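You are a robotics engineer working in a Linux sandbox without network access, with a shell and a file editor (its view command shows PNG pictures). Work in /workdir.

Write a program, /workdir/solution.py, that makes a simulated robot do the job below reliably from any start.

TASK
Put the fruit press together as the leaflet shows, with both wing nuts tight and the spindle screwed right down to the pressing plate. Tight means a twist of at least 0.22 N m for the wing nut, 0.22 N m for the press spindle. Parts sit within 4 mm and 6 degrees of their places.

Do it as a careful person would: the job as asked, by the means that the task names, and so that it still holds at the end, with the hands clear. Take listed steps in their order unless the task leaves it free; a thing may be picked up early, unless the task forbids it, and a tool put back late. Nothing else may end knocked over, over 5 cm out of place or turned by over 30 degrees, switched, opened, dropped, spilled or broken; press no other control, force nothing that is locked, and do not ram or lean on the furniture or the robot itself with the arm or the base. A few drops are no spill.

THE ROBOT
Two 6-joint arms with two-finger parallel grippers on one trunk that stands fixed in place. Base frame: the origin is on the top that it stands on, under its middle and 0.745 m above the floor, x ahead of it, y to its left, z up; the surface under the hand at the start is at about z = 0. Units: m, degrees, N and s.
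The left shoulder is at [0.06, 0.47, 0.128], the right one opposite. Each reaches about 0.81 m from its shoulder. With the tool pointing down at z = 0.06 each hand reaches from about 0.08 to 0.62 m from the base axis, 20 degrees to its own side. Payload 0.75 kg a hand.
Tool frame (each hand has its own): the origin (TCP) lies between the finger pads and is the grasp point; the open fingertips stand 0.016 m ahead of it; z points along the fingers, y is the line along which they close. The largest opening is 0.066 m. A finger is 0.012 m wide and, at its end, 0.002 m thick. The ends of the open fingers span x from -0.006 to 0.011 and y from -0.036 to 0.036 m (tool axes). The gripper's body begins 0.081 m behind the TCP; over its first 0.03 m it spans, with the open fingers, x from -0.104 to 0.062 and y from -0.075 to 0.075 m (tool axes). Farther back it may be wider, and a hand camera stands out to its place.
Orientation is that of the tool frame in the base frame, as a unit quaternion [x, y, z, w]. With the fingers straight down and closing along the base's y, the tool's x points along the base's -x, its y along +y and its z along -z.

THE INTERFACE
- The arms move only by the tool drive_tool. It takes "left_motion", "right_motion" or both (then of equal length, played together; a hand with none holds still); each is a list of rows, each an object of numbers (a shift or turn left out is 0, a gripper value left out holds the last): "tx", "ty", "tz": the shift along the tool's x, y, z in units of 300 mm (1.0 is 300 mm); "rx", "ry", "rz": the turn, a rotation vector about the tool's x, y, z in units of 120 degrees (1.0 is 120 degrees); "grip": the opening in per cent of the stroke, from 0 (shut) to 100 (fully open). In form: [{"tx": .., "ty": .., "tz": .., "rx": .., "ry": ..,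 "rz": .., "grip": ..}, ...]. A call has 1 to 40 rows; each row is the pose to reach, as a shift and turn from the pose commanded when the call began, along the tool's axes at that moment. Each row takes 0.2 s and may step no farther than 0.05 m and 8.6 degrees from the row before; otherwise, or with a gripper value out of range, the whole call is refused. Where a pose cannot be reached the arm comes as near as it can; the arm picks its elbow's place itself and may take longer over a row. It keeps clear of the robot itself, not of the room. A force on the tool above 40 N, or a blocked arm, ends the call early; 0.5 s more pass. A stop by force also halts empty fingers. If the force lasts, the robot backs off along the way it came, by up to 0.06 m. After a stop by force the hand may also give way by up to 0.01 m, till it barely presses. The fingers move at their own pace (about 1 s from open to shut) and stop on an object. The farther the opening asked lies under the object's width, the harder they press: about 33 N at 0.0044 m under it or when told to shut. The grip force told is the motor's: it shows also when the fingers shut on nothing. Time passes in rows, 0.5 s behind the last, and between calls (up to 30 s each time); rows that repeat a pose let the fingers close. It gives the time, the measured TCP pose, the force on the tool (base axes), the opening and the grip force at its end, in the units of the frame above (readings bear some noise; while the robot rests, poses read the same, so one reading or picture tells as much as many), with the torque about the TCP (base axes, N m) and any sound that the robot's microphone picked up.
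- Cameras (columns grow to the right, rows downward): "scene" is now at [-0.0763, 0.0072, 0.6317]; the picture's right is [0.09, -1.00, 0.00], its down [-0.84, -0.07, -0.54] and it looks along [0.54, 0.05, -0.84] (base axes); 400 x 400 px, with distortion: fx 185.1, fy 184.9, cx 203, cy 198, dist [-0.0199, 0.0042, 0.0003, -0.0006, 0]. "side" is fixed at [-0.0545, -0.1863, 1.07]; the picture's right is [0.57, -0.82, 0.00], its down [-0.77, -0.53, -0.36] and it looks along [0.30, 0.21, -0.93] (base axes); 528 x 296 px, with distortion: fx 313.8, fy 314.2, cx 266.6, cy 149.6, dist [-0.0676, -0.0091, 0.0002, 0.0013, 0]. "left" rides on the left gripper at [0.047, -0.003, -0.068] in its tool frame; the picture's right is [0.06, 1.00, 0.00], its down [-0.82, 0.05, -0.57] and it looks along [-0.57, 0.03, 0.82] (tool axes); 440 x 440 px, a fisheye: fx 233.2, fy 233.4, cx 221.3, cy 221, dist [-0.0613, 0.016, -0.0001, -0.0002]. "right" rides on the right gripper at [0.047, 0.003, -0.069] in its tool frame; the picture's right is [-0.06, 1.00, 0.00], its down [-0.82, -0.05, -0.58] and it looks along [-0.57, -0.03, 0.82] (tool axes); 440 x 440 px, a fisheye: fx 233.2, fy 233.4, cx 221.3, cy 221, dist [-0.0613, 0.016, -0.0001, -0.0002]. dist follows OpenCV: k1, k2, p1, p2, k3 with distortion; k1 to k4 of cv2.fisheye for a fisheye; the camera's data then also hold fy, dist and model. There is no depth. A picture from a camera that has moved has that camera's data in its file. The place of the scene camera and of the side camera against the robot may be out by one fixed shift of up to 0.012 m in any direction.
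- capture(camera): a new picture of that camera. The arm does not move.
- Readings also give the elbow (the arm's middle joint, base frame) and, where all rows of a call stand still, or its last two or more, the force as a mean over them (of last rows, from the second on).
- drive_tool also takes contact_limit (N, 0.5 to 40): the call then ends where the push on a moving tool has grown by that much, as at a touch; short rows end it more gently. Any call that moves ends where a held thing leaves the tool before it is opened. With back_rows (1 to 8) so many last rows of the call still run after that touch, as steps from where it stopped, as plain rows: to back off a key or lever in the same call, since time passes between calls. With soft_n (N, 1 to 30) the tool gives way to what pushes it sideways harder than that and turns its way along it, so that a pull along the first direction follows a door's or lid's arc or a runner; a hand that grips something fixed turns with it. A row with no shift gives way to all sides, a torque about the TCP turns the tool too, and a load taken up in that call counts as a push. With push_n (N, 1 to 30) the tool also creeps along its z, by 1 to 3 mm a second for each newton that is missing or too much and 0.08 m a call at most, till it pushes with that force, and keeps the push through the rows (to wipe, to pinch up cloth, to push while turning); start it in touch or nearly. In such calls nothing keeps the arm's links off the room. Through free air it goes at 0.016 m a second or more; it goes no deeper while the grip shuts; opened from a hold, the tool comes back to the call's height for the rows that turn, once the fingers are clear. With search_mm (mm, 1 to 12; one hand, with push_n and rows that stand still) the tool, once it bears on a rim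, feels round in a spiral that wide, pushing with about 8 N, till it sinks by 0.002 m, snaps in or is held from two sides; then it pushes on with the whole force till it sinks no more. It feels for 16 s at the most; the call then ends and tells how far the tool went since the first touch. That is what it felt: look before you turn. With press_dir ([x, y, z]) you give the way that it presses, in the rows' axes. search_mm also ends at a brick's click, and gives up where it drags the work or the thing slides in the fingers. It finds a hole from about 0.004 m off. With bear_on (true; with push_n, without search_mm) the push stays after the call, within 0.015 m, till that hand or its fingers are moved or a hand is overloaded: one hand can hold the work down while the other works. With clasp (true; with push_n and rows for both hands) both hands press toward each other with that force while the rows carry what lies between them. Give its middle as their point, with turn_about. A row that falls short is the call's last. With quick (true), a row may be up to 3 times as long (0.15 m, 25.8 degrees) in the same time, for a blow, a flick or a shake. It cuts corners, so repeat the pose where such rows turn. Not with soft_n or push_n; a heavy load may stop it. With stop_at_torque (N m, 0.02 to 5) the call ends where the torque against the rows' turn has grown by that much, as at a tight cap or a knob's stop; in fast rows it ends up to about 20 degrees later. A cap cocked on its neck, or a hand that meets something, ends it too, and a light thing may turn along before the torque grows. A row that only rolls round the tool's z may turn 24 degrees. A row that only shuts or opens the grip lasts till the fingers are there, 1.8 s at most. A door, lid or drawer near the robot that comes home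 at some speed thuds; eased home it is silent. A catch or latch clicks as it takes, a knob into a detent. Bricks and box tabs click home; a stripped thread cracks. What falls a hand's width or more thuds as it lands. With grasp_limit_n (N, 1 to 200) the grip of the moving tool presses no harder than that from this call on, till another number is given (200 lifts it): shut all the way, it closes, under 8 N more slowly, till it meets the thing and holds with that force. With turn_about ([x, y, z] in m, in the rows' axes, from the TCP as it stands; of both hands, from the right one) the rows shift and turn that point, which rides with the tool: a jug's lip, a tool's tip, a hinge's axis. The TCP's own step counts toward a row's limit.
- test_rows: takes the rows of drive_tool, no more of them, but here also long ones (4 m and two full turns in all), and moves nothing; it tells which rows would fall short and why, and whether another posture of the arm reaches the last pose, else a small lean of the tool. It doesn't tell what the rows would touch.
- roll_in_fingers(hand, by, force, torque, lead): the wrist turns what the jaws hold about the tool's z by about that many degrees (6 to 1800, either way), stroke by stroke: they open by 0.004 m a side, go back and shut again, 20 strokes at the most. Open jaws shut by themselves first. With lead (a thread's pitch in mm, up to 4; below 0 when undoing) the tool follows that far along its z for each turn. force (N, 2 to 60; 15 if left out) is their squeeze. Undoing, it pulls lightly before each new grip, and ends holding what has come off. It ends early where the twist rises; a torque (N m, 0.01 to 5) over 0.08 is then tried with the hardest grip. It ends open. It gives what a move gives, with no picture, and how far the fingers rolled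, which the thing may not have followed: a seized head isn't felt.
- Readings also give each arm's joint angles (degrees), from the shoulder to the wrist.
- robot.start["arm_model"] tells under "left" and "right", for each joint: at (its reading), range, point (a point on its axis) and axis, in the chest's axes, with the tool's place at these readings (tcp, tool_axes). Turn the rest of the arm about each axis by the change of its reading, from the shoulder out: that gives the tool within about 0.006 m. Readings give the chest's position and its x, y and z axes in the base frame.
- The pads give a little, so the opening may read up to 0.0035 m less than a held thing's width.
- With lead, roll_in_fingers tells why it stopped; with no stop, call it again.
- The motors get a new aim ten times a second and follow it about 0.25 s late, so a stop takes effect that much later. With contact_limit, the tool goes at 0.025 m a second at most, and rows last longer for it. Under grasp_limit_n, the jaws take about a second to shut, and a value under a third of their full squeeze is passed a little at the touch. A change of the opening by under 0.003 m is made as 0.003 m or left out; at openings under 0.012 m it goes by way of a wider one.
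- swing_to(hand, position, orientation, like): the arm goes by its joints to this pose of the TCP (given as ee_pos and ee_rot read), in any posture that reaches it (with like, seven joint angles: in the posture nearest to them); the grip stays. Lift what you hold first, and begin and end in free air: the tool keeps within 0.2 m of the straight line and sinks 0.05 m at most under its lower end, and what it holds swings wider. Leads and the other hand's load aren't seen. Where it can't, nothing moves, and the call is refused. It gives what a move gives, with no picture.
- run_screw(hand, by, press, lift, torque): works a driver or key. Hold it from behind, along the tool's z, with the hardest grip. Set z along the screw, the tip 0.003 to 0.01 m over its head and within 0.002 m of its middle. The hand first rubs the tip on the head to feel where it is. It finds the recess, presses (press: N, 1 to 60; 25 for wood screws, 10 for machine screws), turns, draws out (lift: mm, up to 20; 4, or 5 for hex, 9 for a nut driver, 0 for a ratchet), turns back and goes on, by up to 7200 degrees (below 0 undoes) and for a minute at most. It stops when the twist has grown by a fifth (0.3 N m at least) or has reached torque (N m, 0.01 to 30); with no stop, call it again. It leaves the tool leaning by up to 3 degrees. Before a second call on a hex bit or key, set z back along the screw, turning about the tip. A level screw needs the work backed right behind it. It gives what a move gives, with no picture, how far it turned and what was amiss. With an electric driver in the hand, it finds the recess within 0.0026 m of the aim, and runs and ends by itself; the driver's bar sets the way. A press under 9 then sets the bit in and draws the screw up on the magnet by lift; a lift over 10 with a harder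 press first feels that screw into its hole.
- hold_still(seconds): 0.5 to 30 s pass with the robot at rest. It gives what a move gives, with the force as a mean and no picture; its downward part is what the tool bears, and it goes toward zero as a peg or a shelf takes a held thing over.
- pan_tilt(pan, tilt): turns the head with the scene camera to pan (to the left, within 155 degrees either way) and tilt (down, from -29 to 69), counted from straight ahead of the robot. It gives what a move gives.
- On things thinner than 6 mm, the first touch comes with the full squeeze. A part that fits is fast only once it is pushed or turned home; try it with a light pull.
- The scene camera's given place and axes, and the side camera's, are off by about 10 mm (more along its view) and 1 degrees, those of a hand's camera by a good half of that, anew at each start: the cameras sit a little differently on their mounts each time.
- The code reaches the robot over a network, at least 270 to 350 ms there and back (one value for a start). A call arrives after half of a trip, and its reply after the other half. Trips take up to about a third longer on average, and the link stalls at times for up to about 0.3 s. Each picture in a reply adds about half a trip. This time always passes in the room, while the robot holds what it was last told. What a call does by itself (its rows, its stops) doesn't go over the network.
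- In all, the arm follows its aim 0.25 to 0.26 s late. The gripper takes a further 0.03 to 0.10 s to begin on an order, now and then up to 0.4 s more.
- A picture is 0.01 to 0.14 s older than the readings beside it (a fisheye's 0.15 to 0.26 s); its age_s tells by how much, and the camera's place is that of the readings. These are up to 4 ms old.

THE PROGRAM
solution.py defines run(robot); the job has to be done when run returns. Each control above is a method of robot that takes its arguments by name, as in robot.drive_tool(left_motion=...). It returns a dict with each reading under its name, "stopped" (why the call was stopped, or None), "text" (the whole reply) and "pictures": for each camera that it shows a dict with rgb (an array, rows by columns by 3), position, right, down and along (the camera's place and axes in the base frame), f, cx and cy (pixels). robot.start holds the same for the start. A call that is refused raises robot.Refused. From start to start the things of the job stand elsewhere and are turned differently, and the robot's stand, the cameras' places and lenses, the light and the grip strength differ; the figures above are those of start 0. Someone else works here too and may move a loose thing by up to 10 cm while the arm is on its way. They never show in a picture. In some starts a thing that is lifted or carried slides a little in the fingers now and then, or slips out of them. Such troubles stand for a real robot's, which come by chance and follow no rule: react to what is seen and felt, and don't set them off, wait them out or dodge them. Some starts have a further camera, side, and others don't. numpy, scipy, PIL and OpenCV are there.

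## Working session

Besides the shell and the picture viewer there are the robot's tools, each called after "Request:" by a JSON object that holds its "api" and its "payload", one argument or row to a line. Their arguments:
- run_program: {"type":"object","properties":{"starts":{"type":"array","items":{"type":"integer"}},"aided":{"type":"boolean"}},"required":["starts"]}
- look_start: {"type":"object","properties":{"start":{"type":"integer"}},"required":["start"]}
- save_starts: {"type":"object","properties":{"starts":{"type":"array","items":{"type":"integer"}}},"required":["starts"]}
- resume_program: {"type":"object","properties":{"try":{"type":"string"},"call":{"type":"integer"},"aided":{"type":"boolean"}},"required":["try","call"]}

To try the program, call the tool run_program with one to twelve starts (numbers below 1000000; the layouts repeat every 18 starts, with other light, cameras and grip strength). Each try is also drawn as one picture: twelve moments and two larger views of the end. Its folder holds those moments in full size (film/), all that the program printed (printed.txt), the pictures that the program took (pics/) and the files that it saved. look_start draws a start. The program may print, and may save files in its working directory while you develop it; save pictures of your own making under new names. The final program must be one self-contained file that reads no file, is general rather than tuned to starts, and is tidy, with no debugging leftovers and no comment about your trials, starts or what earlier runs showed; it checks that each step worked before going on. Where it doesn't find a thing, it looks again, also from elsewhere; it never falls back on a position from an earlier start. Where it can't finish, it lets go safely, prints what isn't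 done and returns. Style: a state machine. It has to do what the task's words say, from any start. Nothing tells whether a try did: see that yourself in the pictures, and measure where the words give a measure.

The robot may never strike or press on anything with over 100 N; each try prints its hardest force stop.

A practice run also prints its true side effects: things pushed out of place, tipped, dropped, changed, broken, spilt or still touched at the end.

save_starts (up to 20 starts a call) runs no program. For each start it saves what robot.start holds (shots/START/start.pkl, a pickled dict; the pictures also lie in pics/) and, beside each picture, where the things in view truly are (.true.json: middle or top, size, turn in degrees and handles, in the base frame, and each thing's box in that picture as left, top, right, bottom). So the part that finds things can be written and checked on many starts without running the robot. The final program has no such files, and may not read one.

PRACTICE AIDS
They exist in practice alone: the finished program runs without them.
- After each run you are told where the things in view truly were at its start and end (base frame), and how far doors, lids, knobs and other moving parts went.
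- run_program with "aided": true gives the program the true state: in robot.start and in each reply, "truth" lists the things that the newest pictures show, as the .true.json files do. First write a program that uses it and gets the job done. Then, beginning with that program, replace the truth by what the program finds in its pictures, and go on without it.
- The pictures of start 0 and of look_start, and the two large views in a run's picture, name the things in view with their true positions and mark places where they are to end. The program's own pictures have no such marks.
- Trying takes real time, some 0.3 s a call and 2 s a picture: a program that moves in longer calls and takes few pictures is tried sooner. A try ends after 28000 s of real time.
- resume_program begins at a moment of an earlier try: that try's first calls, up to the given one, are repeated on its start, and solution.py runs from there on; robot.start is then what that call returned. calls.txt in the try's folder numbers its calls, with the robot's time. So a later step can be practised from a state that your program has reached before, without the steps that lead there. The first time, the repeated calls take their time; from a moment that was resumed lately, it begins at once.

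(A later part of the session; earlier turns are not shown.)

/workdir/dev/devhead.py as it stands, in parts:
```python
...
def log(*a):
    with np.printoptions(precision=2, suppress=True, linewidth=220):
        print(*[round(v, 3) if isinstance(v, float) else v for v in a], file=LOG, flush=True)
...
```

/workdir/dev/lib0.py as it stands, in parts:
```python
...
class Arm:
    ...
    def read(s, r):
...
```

View /workdir/runs/016_start12/film.png

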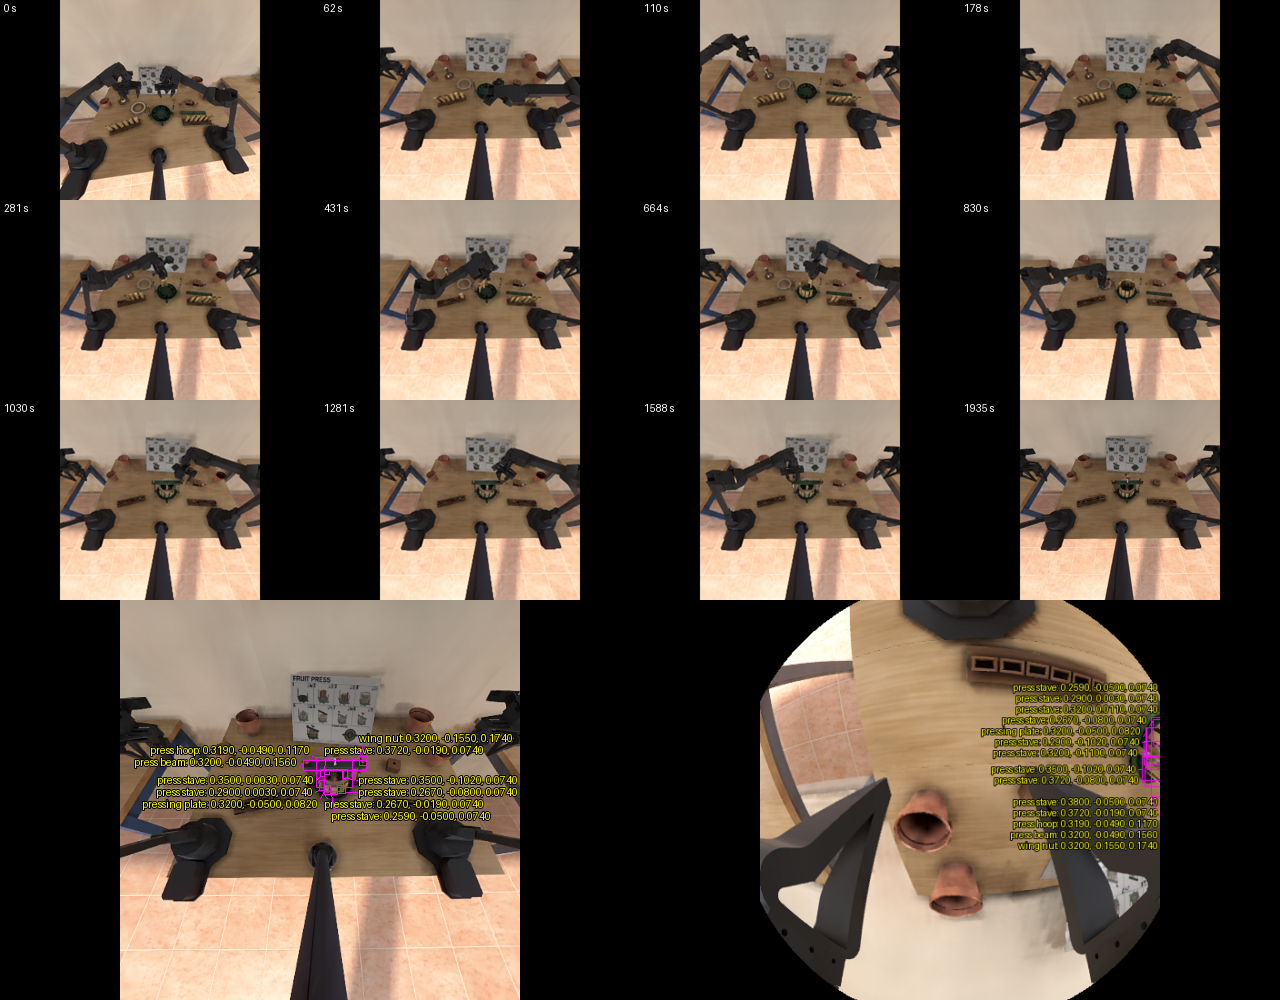

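```bash
cd /workdir; for s in 10 11 12 13 16 17; do echo "== $s grip $(grep gripped runs/016_start$s/log.txt | head -1 | awk '{print $3}')"; python - <<E
import re
L=open('runs/016_start$s/log.txt').read().splitlines()
cur=[];n=0;lefts=[]
for l in L:
    if l.startswith('STROKE'): n+=1; lefts.append(l.split()[3])
    if l.startswith('  tighten'): w=l.split(); cur.append('%s:%s'%(w[1],w[3]))
    elif cur and not l.startswith('  tighten'): print('   ',' '.join(cur[:2]),'...',' '.join(cur[-13:])); cur=[]
    if l.startswith('TIGHT'): print(l[:24],'strokes',n,' '.join(lefts)); n=0; lefts=[]
E
done
```

```text
== 10 grip 23.7
    3.0:0.03 6.0:0.06 ... 3.0:0.03 6.0:0.06 9.0:0.04 12.0:0.06 15.0:0.08 17.8:0.06 20.8:0.04 23.8:0.05 26.8:0.2 28.7:0.29
    3.0:0.05 6.0:0.08 ... 3.0:0.05 6.0:0.08 9.0:0.06 12.0:0.04 15.0:0.09 17.9:0.11 20.7:0.07 23.7:0.12 26.3:0.41 27.1:0.39 27.9:0.48
TIGHT first wing nut [31 strokes 16 8.1 7.1 6.9 5.9 5.4 4.8 4.0 3.7 3.0 2.5 1.8 1.1 0.5 0.8 0.5 0.4
    3.0:0.08 6.0:0.07 ... 6.0:0.07 9.0:0.06 12.0:0.08 15.0:0.06 18.0:0.07 21.0:0.1 23.9:0.08 26.9:0.25 28.6:0.33 29.6:0.05 32.6:0.11 35.4:0.19 37.6:0.52
TIGHT second wing nut [  strokes 14 7.7 7.0 6.5 5.9 5.4 4.8 4.3 3.1 2.9 2.2 1.5 0.5 0.0 0.1
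== 11 grip 25.8
    3.0:0.05 6.0:0.03 ... 15.0:0.0 18.0:0.03 21.0:0.05 24.0:0.1 26.8:0.21 28.6:0.25 30.1:0.32 31.0:0.31 32.0:0.34 32.8:0.32 33.7:0.36 34.5:0.35 35.3:0.43
TIGHT first wing nut [31 strokes 14 8.7 8.1 7.7 6.6 5.9 5.4 4.7 4.1 3.2 2.8 2.5 1.6 1.1 1.3
    3.0:0.08 6.0:0.06 ... 18.0:0.05 21.0:0.03 24.0:0.13 26.6:0.11 29.3:0.24 31.0:0.33 31.9:0.31 33.0:0.35 33.8:0.35 34.6:0.38 35.4:0.38 36.2:0.43 37.0:0.47
TIGHT second wing nut [  strokes 14 8.2 8.2 6.9 6.7 6.1 5.6 4.7 3.9 3.6 2.9 2.2 1.6 1.0 0.2
    3.0:0.08 6.0:0.02 ... 12.0:0.05 15.0:0.06 18.0:0.08 20.9:0.04 23.9:0.05 26.9:0.13 29.4:0.05 32.4:0.06 35.4:0.36 36.2:0.07 39.2:0.08 42.1:0.29 43.3:0.46
TIGHT spindle [319.84 -4 strokes 14 11.4 11.1 10.0 9.3 8.9 7.6 6.8 6.0 5.1 4.1 3.3 2.7 1.9 1.6
== 12 grip 32.8
    3.0:0.06 6.0:0.05 ... 41.5:0.09 44.4:0.09 47.3:0.1 50.2:0.09 53.1:0.11 55.8:0.1 58.7:0.08 61.7:0.09 64.6:0.07 67.6:0.1 70.4:0.1 73.2:0.08 76.2:0.1
    3.0:0.07 6.0:0.02 ... 9.0:0.02 12.0:0.08 14.8:0.06 17.8:0.07 20.8:0.04 23.8:0.05 26.8:0.26 28.1:0.29 29.2:0.28 30.3:0.34 31.1:0.31 32.1:0.37 32.9:0.45
TIGHT first wing nut [ 3 strokes 15 7.6 6.7 6.3 5.5 4.7 4.2 3.9 3.2 2.7 2.1 1.5 1.0 1.2 0.8 0.3
    3.0:0.07 6.0:0.04 ... 18.0:0.08 21.0:0.06 24.0:0.19 26.1:0.23 27.8:0.29 29.1:0.3 30.2:0.35 31.1:0.38 31.9:0.34 32.7:0.36 33.5:0.43 34.3:0.42 35.1:0.48
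TIGHT second wing nut [3 strokes 14 8.6 7.7 6.9 6.2 5.3 4.7 4.2 3.4 2.7 2.0 1.2 0.5 0.2 0.0
    3.0:0.04 6.0:0.06 ... 24.0:0.02 27.0:0.14 29.4:0.3 30.5:0.28 31.8:0.33 32.6:0.32 33.5:0.36 34.3:0.36 35.1:0.37 35.9:0.39 36.7:0.4 37.5:0.4 38.3:0.43
TIGHT spindle [321.19 -5 strokes 14 11.8 11.3 10.3 9.4 8.3 7.8 6.8 6.1 5.5 4.5 3.5 2.8 2.0 2.1
== 13 grip 29.1
    3.0:0.05 6.0:0.01 ... 12.0:0.04 15.0:0.05 18.0:0.04 21.0:0.09 23.8:0.11 26.5:0.26 27.9:0.28 29.2:0.34 30.0:0.33 30.8:0.36 31.6:0.36 32.4:0.4 33.2:0.45
TIGHT first wing nut [32 strokes 14 8.4 7.8 7.4 6.7 5.9 5.4 4.9 4.3 3.6 2.8 2.2 1.7 1.0 0.9
    3.0:0.06 6.0:0.08 ... 15.0:0.06 18.0:0.07 21.0:0.06 24.0:0.06 27.0:0.22 28.8:0.06 31.8:0.06 34.8:0.05 37.8:0.34 38.7:0.07 41.7:0.09 44.6:0.31 45.7:0.49
TIGHT second wing nut [3 strokes 14 9.0 8.2 7.8 6.9 6.6 6.0 5.2 4.5 4.1 3.0 2.8 2.0 1.1 1.1
== 16 grip 33.2
    3.0:0.05 6.0:0.06 ... 12.0:0.04 15.0:0.05 18.0:0.04 21.0:0.04 24.0:0.06 27.0:0.08 29.9:0.28 31.2:0.34 32.0:0.36 32.8:0.39 33.6:0.37 34.4:0.39 35.2:0.43
TIGHT first wing nut [26 strokes 14 8.4 7.8 7.1 6.8 5.8 5.1 4.3 3.8 3.2 2.6 2.4 1.4 0.7 1.1
    3.0:0.08 6.0:0.06 ... 3.0:0.08 6.0:0.06 9.0:0.09 12.0:0.05 15.0:0.07 18.0:0.05 21.0:0.08 24.0:0.09 27.0:0.06 30.0:0.05 33.0:0.1 36.0:0.46
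TIGHT second wing nut [2 strokes 14 8.8 8.1 7.3 7.0 5.8 5.4 4.8 3.7 3.2 2.9 2.3 1.3 1.1 -0.5
    3.0:0.04 6.0:0.06 ... 26.3:0.12 28.8:0.08 31.7:0.21 33.4:0.31 34.3:0.31 35.2:0.36 36.0:0.34 36.8:0.34 37.6:0.34 38.4:0.4 39.2:0.38 40.0:0.4 40.8:0.38
TIGHT spindle [263.53  4 strokes 14 11.4 10.7 10.0 9.0 8.0 7.5 6.8 5.6 4.8 4.1 3.2 2.4 1.7 1.5
== 17 grip 33.1
    3.0:0.05 6.0:0.11 ... 6.0:0.11 8.9:0.07 11.9:0.07 14.9:0.08 17.9:0.04 20.9:0.11 23.7:0.08 26.7:0.4 27.5:0.41 28.3:0.34 29.3:0.4 30.1:0.41 30.9:0.47
TIGHT first wing nut [32 strokes 14 8.3 7.2 6.5 5.9 5.1 4.7 3.9 3.4 2.7 2.0 1.6 1.3 0.4 0.4
    3.0:0.04 6.0:0.12 ... 3.0:0.04 6.0:0.12 8.8:0.09 11.8:0.03 14.8:0.04 17.8:0.1 20.8:0.07 23.8:0.08 26.8:0.25 28.7:0.05 31.7:0.07 34.7:0.22 36.8:0.55
TIGHT second wing nut [  strokes 14 7.4 7.1 6.5 5.8 5.3 4.4 4.3 3.5 2.7 2.1 1.2 0.8 0.3 0.5
    3.0:0.07 6.0:0.07 ... 29.2:-0.01 32.2:0.26 33.8:0.36 34.6:0.38 35.4:0.37 36.2:0.41 37.0:0.4 37.8:0.44 38.6:0.08 41.6:0.05 44.6:0.1 47.5:0.41 48.3:1.06
TIGHT spindle [321.51 -5 strokes 14 11.3 10.9 9.8 9.0 7.9 7.5 6.7 5.9 5.0 4.1 3.4 2.3 1.6 1.6
```

```bash
cd /workdir; tail -32 runs/016_start17/log.txt | cut -c1-140; grep -h "  turned" runs/016_start{10,12}/log.txt | awk '{print $2,$4,$6,$8}' | paste - - - - | head -22
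```

```text
STOP stopped in row 4 (right hand): the torque grew by the amount asked; the commanded pose is now the measured one [321.44 -53.82 197.58] 0
  anchored [321.41 -53.85 197.59] -0.05 None
  turned 12.7 twist -0.05 dz -0.2 open 16.2 [1.4, 1.8, 1.4]
  fit 149 spindle 0.64 n133 [-0.08  0.03  0.16] [-0.02  0.09  0.77]
   settle [0.69 0.03 1.7 ]
STROKE spindle left 1.6 sweep 75 cost 0.0 [57.86 28.42 55.34  0.14 96.32  2.4 ]
  tighten 3.0 twist 0.07 load 0.00 turned 3.0 open 33.9 [2.1, 3.5, -0.3]
  tighten 6.0 twist 0.07 load 0.00 turned 6.0 open 33.9 [1.6, 2.3, -0.3]
  tighten 9.0 twist 0.07 load 0.00 turned 8.9 open 33.9 [1.5, 2.5, 2.9]
  tighten 12.0 twist 0.09 load 0.02 turned 12.0 open 33.9 [-5.3, -7.5, -3.4]
  tighten 15.0 twist 0.05 load -0.02 turned 14.8 open 33.9 [-5.0, -7.9, -3.4]
  tighten 18.0 twist 0.07 load 0.00 turned 18.0 open 33.9 [6.0, 8.2, 2.9]
  tighten 21.0 twist 0.1 load 0.03 turned 20.8 open 33.9 [5.6, 8.3, 2.2]
  tighten 23.9 twist 0.11 load 0.04 turned 23.8 open 34.2 [2.7, 4.2, 3.0]
  tighten 26.8 twist 0.15 load 0.08 turned 26.5 open 34.2 [-5.1, -9.0, -0.6]
  tighten 29.2 twist -0.01 load -0.08 turned 29.5 open 34.2 [5.9, 9.0, 2.2]
  tighten 32.2 twist 0.26 load 0.19 turned 31.8 open 33.3 [4.1, 3.9, -1.0]
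  tighten 33.8 twist 0.36 load 0.29 turned 33.0 open 33.6 [-4.7, -5.3, -2.7]
  tighten 34.6 twist 0.38 load 0.31 turned 33.8 open 33.6 [-6.9, -7.8, -3.4]
  tighten 35.4 twist 0.37 load 0.30 turned 34.5 open 33.9 [-5.2, -6.7, -4.7]
  tighten 36.2 twist 0.41 load 0.34 turned 35.5 open 33.9 [-6.3, -7.6, -3.8]
  tighten 37.0 twist 0.4 load 0.33 turned 36.3 open 33.9 [3.3, 4.8, 2.8]
  tighten 37.8 twist 0.44 load 0.37 turned 37.0 open 34.2 [4.1, 8.2, 3.1]
  tighten 38.6 twist 0.08 load 0.01 turned 39.0 open 34.4 [-2.8, -2.3, -2.8]
  tighten 41.6 twist 0.05 load -0.02 turned 41.8 open 34.4 [-3.8, -7.1, -2.1]
  tighten 44.6 twist 0.1 load 0.03 turned 44.4 open 34.4 [1.9, 0.6, 2.1]
  tighten 47.5 twist 0.41 load 0.34 turned 47.3 open 33.9 [6.6, 9.0, 3.9]
  tighten 48.3 twist 1.06 load 0.99 turned 47.1 open 32.8 [5.0, 6.6, 1.7]
  turned 20.6 twist 1.06 dz 0.3 open 32.8 [5.0, 6.6, 1.7]
  fit 150 spindle 0.65 n132 [-0.07  0.32  0.22] [-0.03  0.   -0.43]
TIGHT spindle [321.51 -53.68 140.09]
FINISH [] setbacks 11 clock 1619.9
179.3 0.12 -0.8 38.9	179.7 0.11 -0.6 39.1	179.8 0.05 -0.6 39.4	180.3 0.1 -0.9 39.4
180.1 0.11 -1.2 39.4	179.8 0.05 -0.7 39.1	180.2 0.06 -0.7 39.1	180.2 0.08 -1.1 39.1
180.2 0.12 -0.7 39.4	179.6 0.11 -0.9 39.4	180.0 0.11 -1.1 39.4	180.0 0.07 -1.9 39.7
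20.5 -0.01 -0.1 39.4	1.3 -0.02 -0.7 39.4	8.9 0.48 2.1 26.7	179.8 0.1 -1.3 39.1
180.4 0.07 -0.7 39.1	179.6 0.11 -0.9 39.4	178.8 0.1 -1.0 39.4	179.1 0.04 -0.9 39.4
179.5 0.1 -0.7 39.4	179.8 0.08 -0.9 38.9	179.5 0.1 -0.6 38.6	179.9 0.12 -1.2 39.7
179.3 0.13 -0.9 38.9	179.6 0.08 -0.9 39.4	180.5 0.13 -1.0 38.9	7.8 0.03 0.0 39.1
10.1 0.52 -0.6 26.7	179.9 0.12 -1.1 39.6	180.2 0.11 -0.7 39.2	179.6 0.08 -1.0 39.2
179.4 0.09 -1.2 38.9	180.2 0.09 -0.8 38.5	180.2 0.08 -1.2 38.5	179.9 0.11 -0.6 39.2
179.5 0.07 -1.1 39.6	179.5 0.07 -0.8 39.2	179.6 0.09 -0.9 39.2	8.3 -0.02 -0.0 39.2
40.5 0.1 -0.0 26.3	179.6 0.1 -0.8 39.2	138.3 0.0 -0.5 39.2	6.0 0.45 0.1 27.0
179.9 0.07 -0.7 39.2	180.0 0.09 -0.5 39.2	179.7 0.11 -0.8 39.6	179.6 0.08 -0.9 39.2
180.0 0.07 -0.8 39.2	180.1 0.11 -0.6 39.2	179.8 0.11 -1.0 39.2	180.0 0.1 -0.8 39.2
179.6 0.11 -0.7 39.2	180.0 0.06 -0.6 39.2	180.2 0.13 -1.0 39.2	179.7 0.12 -1.1 38.9
5.9 0.0 -0.1 39.2	10.8 0.48 2.0 26.6	180.2 0.12 -1.0 15.8	179.9 0.09 -0.9 16.2
180.0 0.08 -1.2 16.6	179.9 0.09 -1.1 16.6	179.4 0.1 -0.9 16.6	179.8 0.14 -0.9 16.6
179.5 0.11 -1.1 16.2	180.1 0.06 -1.1 15.8	179.6 0.12 -0.8 16.2	179.8 0.09 -1.1 16.2
179.1 0.14 -1.0 16.2	179.2 0.2 -1.1 15.8	2.3 -0.01 -0.0 15.8	10.7 0.43 0.4 35.3
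```

```bash
cd /workdir; awk '/CHECKPOINT hoop/,0' runs/016_start14/log.txt | grep -v settle | cut -c1-135 | head -70; awk '/CHECKPOINT hoop/,/CHECKPOINT pressing/' runs/016_start1{1,3}/log.txt | grep -v settle | cut -c1-135
```

```text
CHECKPOINT hoop call 387 clock 627.1
PICK hoop [427.64 282.05   6.5 ] cost 11.927 detours False left hold 0.0 lean 10 [ 35.86  15.52 111.92  -9.46  58.87 131.2 ]
  fit 99 hoop 0.65 n372 [ 0.12 -0.26 -0.97] [-0.11  0.05 -0.  ]
  gripped 15.0 32.9 [-0.02 -0.   -0.19]
  fit 100 hoop 0.54 n249 [ 0.42 -0.05 -0.48] [0.45 0.83 0.12]
  fit 100 hoop 0.54 n250 [ 0.65  0.08 -0.78] [0.42 1.22 0.05]
PUT hoop cost 25.927 spot [380. 300.   0.] [ 38.42   8.54 122.58  -9.93  56.37 134.59]
  fit 101 hoop 0.61 n248 [ 0.14  0.23 -0.35] [0.05 0.55 0.07]
  fit 101 hoop 0.61 n248 [ 0.21  0.24 -0.4 ] [0.03 0.6  0.01]
  way 1 0
  lower aim -3.0 0 [ 0.01  0.75 -0.46] [-1.2, -0.1, 9.5]
  fit 102 hoop 0.59 n245 [ 0.22 -0.07 -0.21] [0.35 1.16 0.04]
  fit 102 hoop 0.59 n247 [ 0.3  -0.03 -0.23] [ 0.36  1.29 -0.01]
  lowered [0.16 0.1  0.1 ] tilt 1.2
  fit 103 hoop 0.67 n373 [ 0.09  1.02 -1.35] [-0.19  0.    0.  ]
PLACED hoop [ 0.09  0.99 -1.35] tilt 0.2 clock 656.1
PICK hoop [380.09 301.02   5.65] cost 11.927 detours False left hold 0.0 lean 10 [ 37.96   8.06 123.41  -9.44  54.96 133.82]
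  fit 104 hoop 0.66 n372 [ 0.34  0.02 -0.15] [ 0.02 -0.01 -0.  ]
  gripped 15.0 33.2 [-1.02 -0.22 -0.35]
  fit 105 hoop 0.53 n252 [-0.31 -0.25 -0.66] [ 0.36  0.77 -0.04]
  fit 105 hoop 0.54 n253 [-0.18 -0.09 -1.04] [0.32 1.2  0.  ]
PUT hoop cost 25.927 spot [380. 300.   0.] [ 38.3    8.37 122.79  -9.83  56.07 134.46]
  fit 106 hoop 0.57 n249 [ 0.17  0.22 -0.46] [0.   0.55 0.06]
  fit 106 hoop 0.57 n249 [ 0.26  0.22 -0.53] [-0.03  0.62  0.01]
  way 1 0
  lower aim -3.0 0 [ 0.66 -0.79 -0.06] [-0.3, -1.0, 8.3]
  fit 107 hoop 0.60 n245 [ 0.09 -0.08 -0.22] [0.27 0.81 0.02]
  fit 107 hoop 0.60 n245 [ 0.15 -0.07 -0.24] [ 0.28  0.9  -0.01]
  lowered [ 0.8  -1.19  0.45] tilt 1.2
  fit 108 hoop 0.67 n369 [ 0.84 -0.87 -1.5 ] [-0.17  0.04 -0.  ]
PLACED hoop [ 0.83 -0.89 -1.5 ] tilt 0.2 clock 679.4
PICK hoop [380.84 299.13   5.5 ] cost 11.927 detours False left hold 0.0 lean 10 [ 38.14   8.37 123.01  -9.4   55.13 133.95]
  fit 109 hoop 0.67 n370 [ 0.32 -0.06  0.35] [ 0.03 -0.06 -0.  ]
  gripped 15.3 32.4 [-0.55  0.58  1.13]
  fit 110 hoop 0.53 n239 [-0.07  0.68 -0.37] [0.89 0.87 0.01]
  fit 110 hoop 0.54 n239 [ 0.03  0.74 -0.55] [0.88 1.08 0.01]
PUT hoop cost 25.927 spot [380. 300.   0.] [ 38.08   8.96 122.28  -9.38  56.66 134.18]
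  fit 111 hoop 0.57 n241 [ 0.13  0.13 -0.32] [0.03 0.41 0.07]
  fit 111 hoop 0.57 n240 [ 0.22  0.13 -0.38] [0.01 0.45 0.  ]
  way 1 0
  lower aim -3.0 0 [ 0.15 -0.11 -0.51] [0.3, 1.0, 11.7]
  fit 112 hoop 0.60 n247 [ 0.12 -0.19 -0.02] [-0.94  1.21  0.09]
  fit 112 hoop 0.58 n235 [ 0.25 -0.02 -0.2 ] [ 0.27  1.28 -0.01]
  lowered [ 0.13 -0.37 -1.52] tilt 1.6
  fit 113 hoop 0.66 n373 [ 0.67  0.05 -1.41] [-0.1  0.   0. ]
PLACED hoop [ 0.67  0.04 -1.41] tilt 0.1 clock 701.4
PICK hoop [380.67 300.05   5.59] cost 11.927 detours False left hold 0.0 lean 10 [ 38.07   8.27 123.15  -9.49  55.1  133.95]
  fit 114 hoop 0.66 n376 [ 0.35 -0.07  0.06] [-0.01 -0.01 -0.  ]
  gripped 15.0 33.1 [-1.28 -0.22 -0.41]
  fit 115 hoop 0.56 n258 [-0.58 -0.12 -0.74] [ 0.18  1.28 -0.07]
  fit 115 hoop 0.56 n257 [-0.63 -0.1  -0.83] [0.18 1.39 0.  ]
PUT hoop cost 25.927 spot [380. 300.   0.] [ 38.78   8.6  122.59 -10.68  56.47 135.43]
  fit 116 hoop 0.61 n257 [-0.04  0.04 -0.04] [ 0.02  0.1  -0.01]
  fit 116 hoop 0.61 n257 [-0.05  0.04 -0.04] [0.01 0.1  0.01]
  way 1 0
  lower aim -3.0 0 [-0.19 -0.19 -0.58] [-1.7, -0.1, 8.4]
  fit 117 hoop 0.60 n251 [ 0.1  -0.09 -0.08] [0.38 1.06 0.03]
  fit 117 hoop 0.61 n251 [ 0.13 -0.08 -0.07] [0.4  1.16 0.01]
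  lowered [-0.01 -0.68 -0.11] tilt 1.1
  fit 118 hoop 0.66 n372 [-0.45  0.96 -1.48] [-0.13  0.01  0.  ]
PLACED hoop [-0.45  0.95 -1.48] tilt 0.1 clock 723.4
PICK hoop [379.55 300.96   5.52] cost 11.927 detours False left hold 0.0 lean 10 [ 38.05   8.05 123.47  -9.48  54.98 133.94]
  fit 119 hoop 0.67 n374 [ 0.08 -0.14  0.08] [-0.02 -0.   -0.  ]
  gripped 15.0 32.6 [-0.31  0.68 -0.11]
  fit 120 hoop 0.52 n252 [ 0.56  0.46 -0.22] [0.27 0.35 0.15]
  fit 120 hoop 0.54 n250 [ 1.02  0.88 -0.99] [0.2  1.36 0.05]
PUT hoop cost 25.927 spot [380. 300.   0.] [ 38.14   8.13 123.02  -9.56  55.78 134.22]
  fit 121 hoop 0.57 n251 [ 0.24  0.38 -0.71] [-0.01  0.95  0.12]
  fit 121 hoop 0.56 n251 [ 0.38  0.4  -0.8 ] [-0.04  1.05  0.02]
  way 1 0
CHECKPOINT hoop call 516 clock 840.4
PICK hoop [433.52 206.46   6.57] cost 11.927 detours False left hold 0.0 lean 10 [ 26.35  28.78  89.79   6.87  53.32 -37.36]
  fit 134 hoop 0.65 n377 [ 0.73 -1.07  0.33] [-0.07  0.05 -0.  ]
  gripped 14.9 26.0 [0.05 0.   0.05]
  fit 135 hoop 0.51 n240 [ 1.02 -0.2  -0.45] [0.08 0.13 0.27]
  fit 135 hoop 0.51 n237 [ 1.4  -0.1  -0.76] [0.01 0.43 0.02]
PUT hoop cost 25.927 spot [320. 210.   0.] [ 34.01  13.05 115.76   6.28  41.99 -29.55]
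  fit 136 hoop 0.57 n238 [ 0.09  0.38 -0.4 ] [ 0.03  0.82 -0.  ]
  fit 136 hoop 0.57 n238 [ 0.16  0.38 -0.44] [ 0.01  0.88 -0.06]
  way 1 0
  lower aim -3.0 0 [ 1.29 -0.86  0.44] [-0.9, 1.6, 7.3]
  fit 137 hoop 0.53 n237 [ 0.34  0.03 -0.25] [0.22 1.33 0.06]
  fit 137 hoop 0.54 n235 [ 0.45  0.03 -0.29] [ 0.22  1.45 -0.03]
  lowered [ 0.86 -0.18  0.89] tilt 1.1
  fit 138 hoop 0.66 n360 [ 0.21 -0.65 -0.11] [-0.11  0.23  0.  ]
PLACED hoop [ 0.18 -0.66 -0.11] tilt 0.3 clock 870.4
PICK hoop [320.21 209.35   6.89] cost 11.927 detours False left hold 0.0 lean 10 [ 33.82  13.23 115.47   6.81  42.64 -30.82]
  fit 139 hoop 0.66 n370 [ 0.07  0.23 -0.02] [0.01 0.   0.  ]
  gripped 14.9 26.3 [-0.63 -0.46  0.19]
  fit 140 hoop 0.50 n236 [ 1.9  -0.25 -1.05] [0.08 0.62 0.59]
  fit 140 hoop 0.50 n239 [ 1.96 -0.68  0.06] [ 0.05 -1.02  0.07]
PUT hoop cost 25.927 spot [320. 210.   0.] [ 34.04  13.16 115.76   6.7   41.59 -30.32]
  fit 141 hoop 0.56 n237 [ 0.02  0.09 -0.19] [0.01 0.3  0.04]
  fit 141 hoop 0.56 n237 [ 0.04  0.09 -0.21] [0.01 0.32 0.03]
  way 1 0
  lower aim -3.0 0 [ 1.53 -1.11  0.31] [-2.3, 0.7, 5.8]
  fit 142 hoop 0.55 n231 [ 0.23  0.02 -0.2 ] [0.66 1.44 0.07]
  fit 142 hoop 0.55 n229 [ 0.31  0.03 -0.23] [0.67 1.59 0.01]
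  lowered [ 1.03 -0.48  1.25] tilt 1.1
  fit 143 hoop 0.66 n363 [ 2.27 -1.38 -0.15] [-0.12  0.19  0.  ]
PLACED hoop [ 2.24 -1.4  -0.15] tilt 0.2 clock 896.7
PICK hoop [322.27 208.62   6.85] cost 11.927 detours False left hold 0.0 lean 10 [ 33.75  13.53 115.01   6.79  42.76 -30.87]
  fit 144 hoop 0.66 n365 [-0.07 -0.12  0.01] [0.01 0.01 0.  ]
  gripped 14.5 26.2 [ 0.17 -1.01  0.14]
  fit 145 hoop 0.50 n233 [ 2.22 -1.06 -0.03] [ 1.11 -0.77  0.61]
  fit 145 hoop 0.51 n231 [ 2.8  -1.1  -0.22] [ 0.97 -0.84  0.14]
PUT hoop cost 25.927 spot [320. 210.   0.] [ 34.75  13.41 114.95   4.35  42.99 -27.65]
  fit 146 hoop 0.52 n232 [ 0.08 -0.11 -0.13] [-0.06 -0.13  0.09]
  fit 146 hoop 0.54 n228 [ 0.7   0.43 -1.58] [-0.13  1.96  0.09]
  way 1 0
  lower aim -3.0 0 [ 0.49 -0.03 -0.8 ] [-0.4, -0.1, 4.9]
  fit 147 hoop 0.57 n224 [ 0.47  0.55 -1.39] [0.46 1.47 0.19]
  fit 147 hoop 0.57 n225 [ 0.71  0.55 -1.58] [0.38 1.58 0.  ]
  lowered [0.19 1.32 1.06] tilt 1.2
  fit 148 hoop 0.67 n362 [ 1.09  0.2  -0.22] [-0.31  0.11  0.  ]
PLACED hoop [ 1.07  0.16 -0.22] tilt 0.3 clock 921.7
PICK hoop [321.09 210.2    6.78] cost 11.927 detours False left hold 0.0 lean 10 [ 33.57  13.18 115.61   7.06  42.37 -31.26]
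  fit 149 hoop 0.65 n369 [0.15 0.43 0.02] [0.05 0.03 0.  ]
  gripped 14.9 25.6 [-0.25 -0.55 -0.56]
  fit 150 hoop 0.48 n242 [ 0.8  -0.33 -0.59] [0.05 0.32 0.24]
  fit 150 hoop 0.49 n245 [ 0.77 -0.53  0.03] [ 0.08 -0.48 -0.  ]
PUT hoop cost 25.927 spot [320. 210.   0.] [ 34.01  12.89 115.92   6.49  41.85 -30.7 ]
  fit 151 hoop 0.55 n244 [ 0.24  0.3  -0.73] [-0.03  1.03  0.07]
  fit 151 hoop 0.55 n242 [ 0.36  0.3  -0.83] [-0.06  1.12 -0.01]
  way 1 0
  lower aim -3.0 0 [ 1.58 -1.81  0.37] [0.5, 2.3, 7.7]
  fit 152 hoop 0.53 n237 [ 0.86 -0.07 -0.21] [0.31 1.38 0.19]
  fit 152 hoop 0.53 n238 [ 1.08 -0.06 -0.26] [0.28 1.46 0.01]
  lowered [ 0.73 -0.6   0.73] tilt 1.1
  fit 153 hoop 0.66 n360 [ 0.92 -1.   -0.15] [-0.2   0.22  0.  ]
PLACED hoop [ 0.89 -1.02 -0.15] tilt 0.3 clock 947.5
PICK hoop [320.92 209.     6.85] cost 11.927 detours False left hold 0.0 lean 10 [ 33.76  13.33 115.34   6.94  42.62 -30.96]
  fit 154 hoop 0.66 n368 [ 0.07  0.09 -0.07] [0.03 0.01 0.  ]
  gripped 14.9 26.4 [-1.67 -1.09 -0.12]
  fit 155 hoop 0.51 n242 [ 0.08 -0.91 -1.11] [0.1  0.63 0.09]
  fit 155 hoop 0.50 n243 [-0.29 -1.25 -0.02] [ 0.17 -0.8  -0.08]
PUT hoop cost 25.927 spot [320. 210.   0.] [ 33.86  12.97 116.07   7.15  41.33 -30.75]
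  fit 156 hoop 0.56 n242 [ 0.01  0.18 -0.13] [ 0.08  0.41 -0.01]
  fit 156 hoop 0.56 n242 [ 0.03  0.18 -0.13] [ 0.08  0.45 -0.02]
  way 1 0
  lower aim -3.0 0 [ 1.59 -1.47  0.64] [-0.9, 0.7, 8.8]
  fit 157 hoop 0.56 n234 [ 1.07 -0.02 -0.32] [0.51 1.57 0.23]
  fit 157 hoop 0.55 n236 [ 1.38 -0.02 -0.41] [ 0.47  1.72 -0.02]
  lowered [0.58 0.04 1.3 ] tilt 1.2
  fit 158 hoop 0.66 n361 [ 0.13 -0.42 -0.03] [-0.08  0.24  0.  ]
PLACED hoop [ 0.1  -0.43 -0.03] tilt 0.2 clock 972.4
PICK hoop [320.13 209.58   6.97] cost 11.927 detours False left hold 0.0 lean 10 [ 33.81  13.2  115.49   6.78  42.67 -30.81]
  fit 159 hoop 0.66 n369 [ 0.15 -0.05 -0.08] [-0.02 -0.01  0.  ]
  gripped 15.2 26.5 [ 0.18 -0.56  0.46]
  fit 160 hoop 0.50 n241 [-0.   -0.41 -0.69] [0.14 0.47 0.03]
  fit 160 hoop 0.50 n242 [ 0.06 -0.4  -0.77] [ 0.11  0.52 -0.01]
PUT hoop cost 11.75 goal [318.98 -45.18 110.5 ] [ 65.8   32.22  61.95 -10.5   84.63  83.41]
  fit 161 hoop 0.57 n236 [ 1.56 -0.04 -0.42] [0.68 3.17 0.45]
  fit 161 hoop 0.59 n235 [ 1.94  0.02 -0.54] [0.68 3.47 0.13]
SETBACK hoop place the hoop has turned in the fingers
PUT hoop cost 25.927 spot [320. 210.   0.] [ 33.53  11.72 118.6    8.69  37.3  -31.83]
  fit 162 hoop 0.56 n234 [-0.06  0.07  0.3 ] [ 0.26  0.18 -0.04]
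  fit 162 hoop 0.56 n234 [-0.1   0.07  0.34] [ 0.28  0.19 -0.01]
  way 1 0
  lower aim -3.0 0 [ 2.57 -0.69  0.27] [-1.0, -0.1, 7.4]
  fit 163 hoop 0.55 n235 [ 0.07 -0.06  0.06] [0.35 1.59 0.04]
  fit 163 hoop 0.55 n232 [ 0.11 -0.04  0.09] [0.38 1.73 0.02]
  lowered [ 2.19 -0.31  0.63] tilt 1.0
  fit 164 hoop 0.66 n359 [ 2.56 -1.34  0.01] [0.01 0.19 0.  ]
PLACED hoop [ 2.53 -1.34  0.01] tilt 0.2 clock 1007.2
PICK hoop [322.56 208.66   7.01] cost 12.184 detours False left hold 0.0 lean 10 [  52.     22.48  100.47    4.23   66.52 -160.01]
  fit 165 hoop 0.67 n370 [-0.04  0.06 -0.08] [ 0.12 -0.01 -0.  ]
  gripped 15.5 26.1 [-0.17 -0.7  -0.05]
  fit 166 hoop 0.50 n231 [ 0.14 -0.93  0.31] [ 1.56 -0.64 -0.02]
  fit 166 hoop 0.50 n232 [ 0.14 -0.95  0.38] [ 1.55 -0.78 -0.04]
PUT hoop cost 25.927 spot [320. 210.   0.] [  43.08   23.96   97.85   11.18   59.86 -112.25]
  fit 167 hoop 0.51 n226 [ 0.42  0.4  -1.07] [0.23 1.73 0.2 ]
  fit 167 hoop 0.51 n223 [ 0.63  0.43 -1.23] [0.19 1.93 0.04]
  way 1 0
  lower aim -3.0 0 [ 0.78 -0.68  0.55] [0.2, 0.4, 9.6]
  fit 168 hoop 0.53 n222 [ 0.07 -0.03 -0.15] [0.2  0.8  0.07]
  fit 168 hoop 0.54 n222 [ 0.11 -0.02 -0.17] [0.21 0.88 0.03]
  lowered [ 1.06 -0.43  0.91] tilt 0.8
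  fit 169 hoop 0.69 n360 [-0.02 -0.2  -0.11] [ 0.04  0.6  -0.  ]
PLACED hoop [-0.09 -0.19 -0.11] tilt 0.6 clock 1040.0
PICK hoop [319.98 209.8    6.89] cost 11.931 detours False left hold 0.0 lean 10 [  42.91   25.37   95.77   11.19   62.75 -112.53]
  fit 170 hoop 0.68 n363 [ 0.18 -0.37 -0.19] [-0.04 -0.07 -0.  ]
  gripped 15.5 26.7 [-0.24  0.63 -0.  ]
  fit 171 hoop 0.47 n254 [-0.02  0.53 -0.51] [-0.9   0.81  0.13]
  fit 171 hoop 0.47 n252 [ 0.09  0.53 -0.63] [-0.91  1.08  0.11]
PUT hoop cost 11.787 goal [318.98 -45.18 110.5 ] [57.72 35.85 55.58 -1.78 77.8  14.48]
  fit 172 hoop 0.57 n257 [ 0.25 -0.02 -0.36] [-0.32  0.97  0.1 ]
  fit 172 hoop 0.56 n255 [ 0.32 -0.02 -0.3 ] [-0.29  1.22  0.06]
  way 1 0
  fit 172 base 0.47 n229 [ 0.2  -0.68  0.09] [-0.01  0.01  0.15]
  lower aim 5.0 0 [0.86 1.01 3.07] [2.5, -3.9, 0.7]
  lower aim -3.0 0 [ 1.67 -0.51  0.37] [1.8, -0.3, 3.2]
  fit 173 hoop 0.63 n227 [0.01 0.06 0.14] [0.41 0.66 0.01]
  fit 173 hoop 0.62 n227 [0.01 0.07 0.22] [0.48 0.81 0.02]
  lowered [ 1.47 -0.36  0.68] tilt 0.8
  fit 174 hoop 0.65 n362 [ 1.26 -0.37 -0.22] [ 0.29  0.22 -0.  ]
PLACED hoop [ 1.24 -0.33 -0.22] tilt 0.4 clock 1071.9
CHECKPOINT pressing_plate call 681 clock 1071.9
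CHECKPOINT hoop call 433 clock 743.7
PICK hoop [403.05 269.13   6.85] cost 11.927 detours False left hold 0.0 lean 10 [ 39.78  13.7  114.68  -9.01  58.36 134.96]
  fit 113 hoop 0.64 n364 [-0.28  0.51  0.07] [ 0.02 -0.08  0.  ]
  gripped 14.6 30.2 [ 0.01 -0.28  0.32]
  fit 114 hoop 0.61 n222 [ 1.4  -0.35  0.24] [ 0.96 -1.11  0.36]
  fit 114 hoop 0.61 n224 [ 1.73 -0.37  0.22] [ 0.86 -1.33  0.06]
PUT hoop cost 25.927 spot [410. 270.   0.] [  34.59   28.33   90.35    6.28   68.34 -147.28]
  fit 115 hoop 0.57 n211 [ 0.04 -0.07 -0.28] [ 0.76 -0.34 -0.02]
  fit 115 hoop 0.58 n214 [ 0.77  0.28 -1.92] [ 0.67  1.89 -0.01]
  way 1 0
  lower aim -3.0 0 [ 0.95 -0.41 -0.65] [0.6, -0.2, 2.1]
  fit 116 hoop 0.64 n187 [ 0.53  0.37 -1.45] [0.92 0.85 0.21]
  fit 116 hoop 0.64 n189 [ 0.75  0.37 -1.61] [0.86 0.94 0.04]
  lowered [ 2.23 -0.51  1.74] tilt 1.4
  fit 117 hoop 0.62 n182 [0.   0.03 0.09] [ 0.18 -0.03  0.01]
  fit 117 hoop 0.63 n181 [-0.02  0.02  0.1 ] [ 0.17 -0.07  0.04]
  way 1 0
  lower aim -3.0 0 [ 0.42 -1.31  0.27] [-1.8, -0.4, 4.5]
  fit 118 hoop 0.64 n177 [ 0.2  -0.03 -0.2 ] [0.38 0.8  0.08]
  fit 118 hoop 0.64 n185 [ 0.3  -0.02 -0.26] [0.38 0.93 0.02]
  lowered [ 0.94 -1.19  0.89] tilt 0.9
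  fit 119 hoop 0.71 n355 [ 0.17 -0.99 -0.01] [0.3  0.38 0.  ]
PLACED hoop [ 0.12 -0.96 -0.01] tilt 0.5 clock 800.7
PICK hoop [410.17 269.01   6.99] cost 11.927 detours False left hold 0.0 lean 10 [ 25.99  30.45  86.88  10.97  64.27 -98.88]
  fit 120 hoop 0.08 n360 [-2.97  2.42  0.1 ] [ 0.02  0.04 -0.  ]
SETBACK hoop pick the hoop is not where it was
  search 121 hoop 0.635 [353.17 314.01]
  fit 121 hoop 0.68 n242 [ 5.22 -2.85 -0.22] [ 0.02  0.02 -0.  ]
  search 122 hoop 0.61 [358.39 314.16]
  fit 122 hoop 0.69 n274 [ 0.77 -3.49  0.03] [-0.01  0.1  -0.  ]
LOCATED hoop [359.16 310.66   7.03] yaw -0 moved 65.9
PICK hoop [359.16 310.66   7.03] cost 12.78 detours False left hold 0.0 lean 10 [ 26.68  -1.03 135.37 -12.72  40.92  65.96]
  fit 123 hoop 0.67 n365 [-2.18  0.09 -0.11] [0.04 0.01 0.  ]
  gripped 14.8 30.1 [-0.68  0.95  1.51]
  fit 124 hoop 0.50 n220 [0.57 0.72 0.44] [ 0.43 -0.87  0.1 ]
  fit 124 hoop 0.50 n221 [0.64 0.71 0.53] [ 0.41 -1.1  -0.  ]
PUT hoop cost 25.927 spot [410. 270.   0.] [ 34.22  10.57 119.49 -11.35  51.89 101.68]
  fit 125 hoop 0.56 n221 [ 0.02 -0.01  0.18] [ 0.07 -0.13 -0.06]
  fit 125 hoop 0.56 n221 [ 0.03 -0.01  0.19] [ 0.06 -0.12 -0.07]
  way 1 0
  lower aim -3.0 0 [ 0.25 -0.22 -0.37] [-2.3, -1.3, 7.7]
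  fit 126 hoop 0.61 n215 [-0.03 -0.   -0.14] [ 0.53 -0.66 -0.06]
  fit 126 hoop 0.61 n215 [-0.05 -0.01 -0.14] [ 0.51 -0.75 -0.04]
  lowered [ 0.42 -0.17  0.34] tilt 0.9
  fit 127 hoop 0.67 n363 [ 0.41 -0.36 -0.4 ] [ 0.18 -0.46  0.  ]
PLACED hoop [ 0.47 -0.34 -0.4 ] tilt 0.5 clock 838.9
PICK hoop [410.41 269.64   6.6 ] cost 11.931 detours False left hold 0.0 lean 10 [  34.76   29.35   88.78    5.61   69.92 -147.53]
  fit 128 hoop 0.68 n370 [ 0.05 -0.59  0.61] [0.01 0.24 0.  ]
  gripped 14.6 29.8 [-0.57  0.62  0.52]
  fit 129 hoop 0.53 n222 [1.12 0.61 0.76] [ 1.27 -1.1   0.23]
  fit 129 hoop 0.53 n222 [1.4  0.57 0.73] [ 1.19 -1.33  0.04]
PUT hoop cost 25.927 spot [410. 270.   0.] [  34.51   28.1    90.65    6.5    68.03 -148.04]
  fit 130 hoop 0.59 n221 [ 0.14 -0.12 -0.11] [-0.11 -0.39  0.06]
  fit 130 hoop 0.58 n220 [ 0.18 -0.13 -0.15] [-0.13 -0.45  0.03]
  way 1 0
  lower aim -3.0 0 [-0.07 -0.21 -0.68] [-0.8, -0.2, 4.1]
  fit 131 hoop 0.63 n203 [ 0.51  0.37 -1.71] [0.61 1.27 0.24]
  fit 131 hoop 0.64 n202 [ 0.71  0.38 -1.87] [0.57 1.42 0.09]
  lowered [ 1.34 -0.41  1.63] tilt 1.3
  fit 132 hoop 0.63 n200 [-0.   -0.01 -0.04] [0.07 0.09 0.04]
  fit 132 hoop 0.63 n199 [ 0.01 -0.01 -0.05] [0.08 0.1  0.04]
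  way 1 0
  lower aim -3.0 0 [ 1.14 -0.77  0.32] [1.6, -0.7, 9.4]
  fit 133 hoop 0.63 n207 [ 0.3   0.01 -0.16] [0.29 0.88 0.07]
  fit 133 hoop 0.63 n204 [ 0.39  0.03 -0.18] [ 0.3   0.99 -0.01]
  lowered [ 1.75 -0.72  0.79] tilt 1.0
  fit 134 hoop 0.70 n357 [ 1.3  -0.72 -0.09] [ 0.24  0.27 -0.  ]
PLACED hoop [ 1.27 -0.69 -0.09] tilt 0.4 clock 876.5
PICK hoop [411.3  269.28   6.91] cost 11.931 detours False left hold 0.0 lean 10 [  34.56   29.92   87.81    5.93   70.99 -147.78]
  fit 135 hoop 0.68 n364 [-0.14  0.03  0.03] [-0.02 -0.01  0.  ]
  gripped 14.6 29.7 [0.42 0.76 0.16]
  fit 136 hoop 0.52 n218 [0.7  0.98 0.67] [ 1.29 -0.57  0.13]
  fit 136 hoop 0.52 n218 [0.86 0.97 0.72] [ 1.26 -0.7  -0.02]
PUT hoop cost 25.927 spot [410. 270.   0.] [  34.16   28.47   90.06    6.97   68.59 -148.72]
  fit 137 hoop 0.56 n220 [ 0.41 -0.22 -0.59] [-0.21 -0.1   0.19]
  fit 137 hoop 0.56 n221 [ 0.56 -0.23 -0.69] [-0.26 -0.09  0.09]
  way 1 0
  lower aim -3.0 0 [ 0.72 -0.32 -0.97] [2.6, -0.7, 5.7]
  fit 138 hoop 0.63 n202 [ 0.56  0.43 -1.68] [0.89 0.79 0.25]
  fit 138 hoop 0.64 n204 [ 0.87  0.42 -1.87] [0.8  0.83 0.01]
  lowered [ 2.14 -0.5   1.56] tilt 1.3
  fit 139 hoop 0.62 n202 [ 0.07  0.03 -0.  ] [ 0.11 -0.   -0.04]
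  fit 139 hoop 0.62 n203 [0.06 0.03 0.  ] [ 0.11 -0.   -0.03]
  way 1 0
  lower aim -3.0 0 [0.66 0.12 0.68] [-0.1, 1.5, 7.3]
  fit 140 hoop 0.64 n202 [ 0.29 -0.03 -0.1 ] [0.23 0.76 0.1 ]
  fit 140 hoop 0.64 n201 [ 0.4  -0.02 -0.11] [0.24 0.84 0.  ]
  lowered [1.24 0.2  1.  ] tilt 1.0
  fit 141 hoop 0.69 n358 [ 0.26  0.42 -0.07] [ 0.24  0.28 -0.  ]
PLACED hoop [ 0.23  0.45 -0.07] tilt 0.4 clock 907.8
PICK hoop [410.26 270.42   6.93] cost 11.931 detours False left hold 0.0 lean 10 [  34.51   29.66   88.26    5.94   70.8  -147.85]
  fit 142 hoop 0.69 n362 [-0.17 -0.25  0.03] [-0.02 -0.02 -0.  ]
  gripped 14.9 30.4 [0.17 0.79 0.57]
  fit 143 hoop 0.47 n231 [-0.08  0.93  0.35] [ 0.15 -0.38 -0.04]
  fit 143 hoop 0.47 n229 [-0.89  1.12  1.51] [ 0.5  -0.79 -0.06]
PUT hoop cost 11.921 goal [323.62  51.04 110.5 ] [51.18 20.25 81.15 -1.77 68.86  6.18]
  fit 144 hoop 0.56 n230 [ 0.18 -0.06  0.03] [0.14 0.03 0.08]
  fit 144 hoop 0.58 n226 [ 1.06  0.4  -1.79] [0.07 2.39 0.04]
SETBACK hoop place the hoop has turned in the fingers
PUT hoop cost 25.927 spot [410. 270.   0.] [  34.29   29.08   89.21    6.62   69.59 -148.57]
  fit 145 hoop 0.52 n221 [ 0.2  -0.04 -0.2 ] [0.36 0.06 0.04]
  fit 145 hoop 0.58 n216 [ 0.87  0.38 -1.74] [0.32 2.03 0.05]
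  way 1 0
  lower aim -3.0 0 [ 0.88 -1.84  0.87] [-0.5, -0.4, 3.6]
  fit 146 hoop 0.62 n217 [ 0.31 -0.02 -0.03] [0.32 0.74 0.05]
  fit 146 hoop 0.62 n216 [ 0.38 -0.01 -0.03] [ 0.33  0.8  -0.02]
  lowered [ 1.45 -1.76  1.19] tilt 1.0
  fit 147 hoop 0.69 n361 [ 0.68 -1.47  0.03] [0.11 0.16 0.  ]
PLACED hoop [ 0.66 -1.45  0.03] tilt 0.2 clock 949.8
PICK hoop [410.68 268.53   7.03] cost 11.98 detours False left hold 0.0 lean 10 [ 20.07  21.48 102.13   8.4   49.18 -45.02]
  fit 148 hoop 0.61 n364 [-0.34  0.46 -0.28] [ 0.07 -0.11 -0.  ]
  gripped 15.1 29.5 [-0.27  0.86  0.25]
  fit 149 hoop 0.50 n230 [-0.93  0.84  0.45] [ 0.44 -1.2  -0.3 ]
  fit 149 hoop 0.50 n234 [-1.25  0.85  0.62] [ 0.47 -1.4  -0.08]
PUT hoop cost 11.722 goal [323.62  51.04 110.5 ] [ 50.87  35.99  55.05   7.2   83.38 -55.17]
  fit 150 hoop 0.55 n232 [ 0.06 -0.07 -0.06] [0.05 0.32 0.03]
  fit 150 hoop 0.56 n231 [ 0.09 -0.07 -0.09] [0.05 0.36 0.01]
  way 1 0
  fit 150 base 0.44 n179 [-0.6   0.35  0.19] [-0.    0.01 -0.03]
  lower aim 5.0 0 [0.03 0.27 6.18] [8.2, -8.6, -1.1]
  lower aim -3.0 0 [-0.07  0.14 -0.66] [1.1, 1.0, 0.1]
  fit 151 hoop 0.55 n209 [-0.06  0.03  0.15] [ 0.28 -0.16 -0.04]
  fit 151 hoop 0.58 n208 [ 0.75  0.5  -1.86] [0.06 2.22 0.02]
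  lowered [-0.14  0.04 -0.48] tilt 0.3
  fit 152 hoop 0.64 n347 [0.27 0.8  0.12] [ 0.23 -0.42 -0.  ]
PLACED hoop [0.33 0.83 0.12] tilt 0.5 clock 984.5
CHECKPOINT pressing_plate call 579 clock 984.5
```

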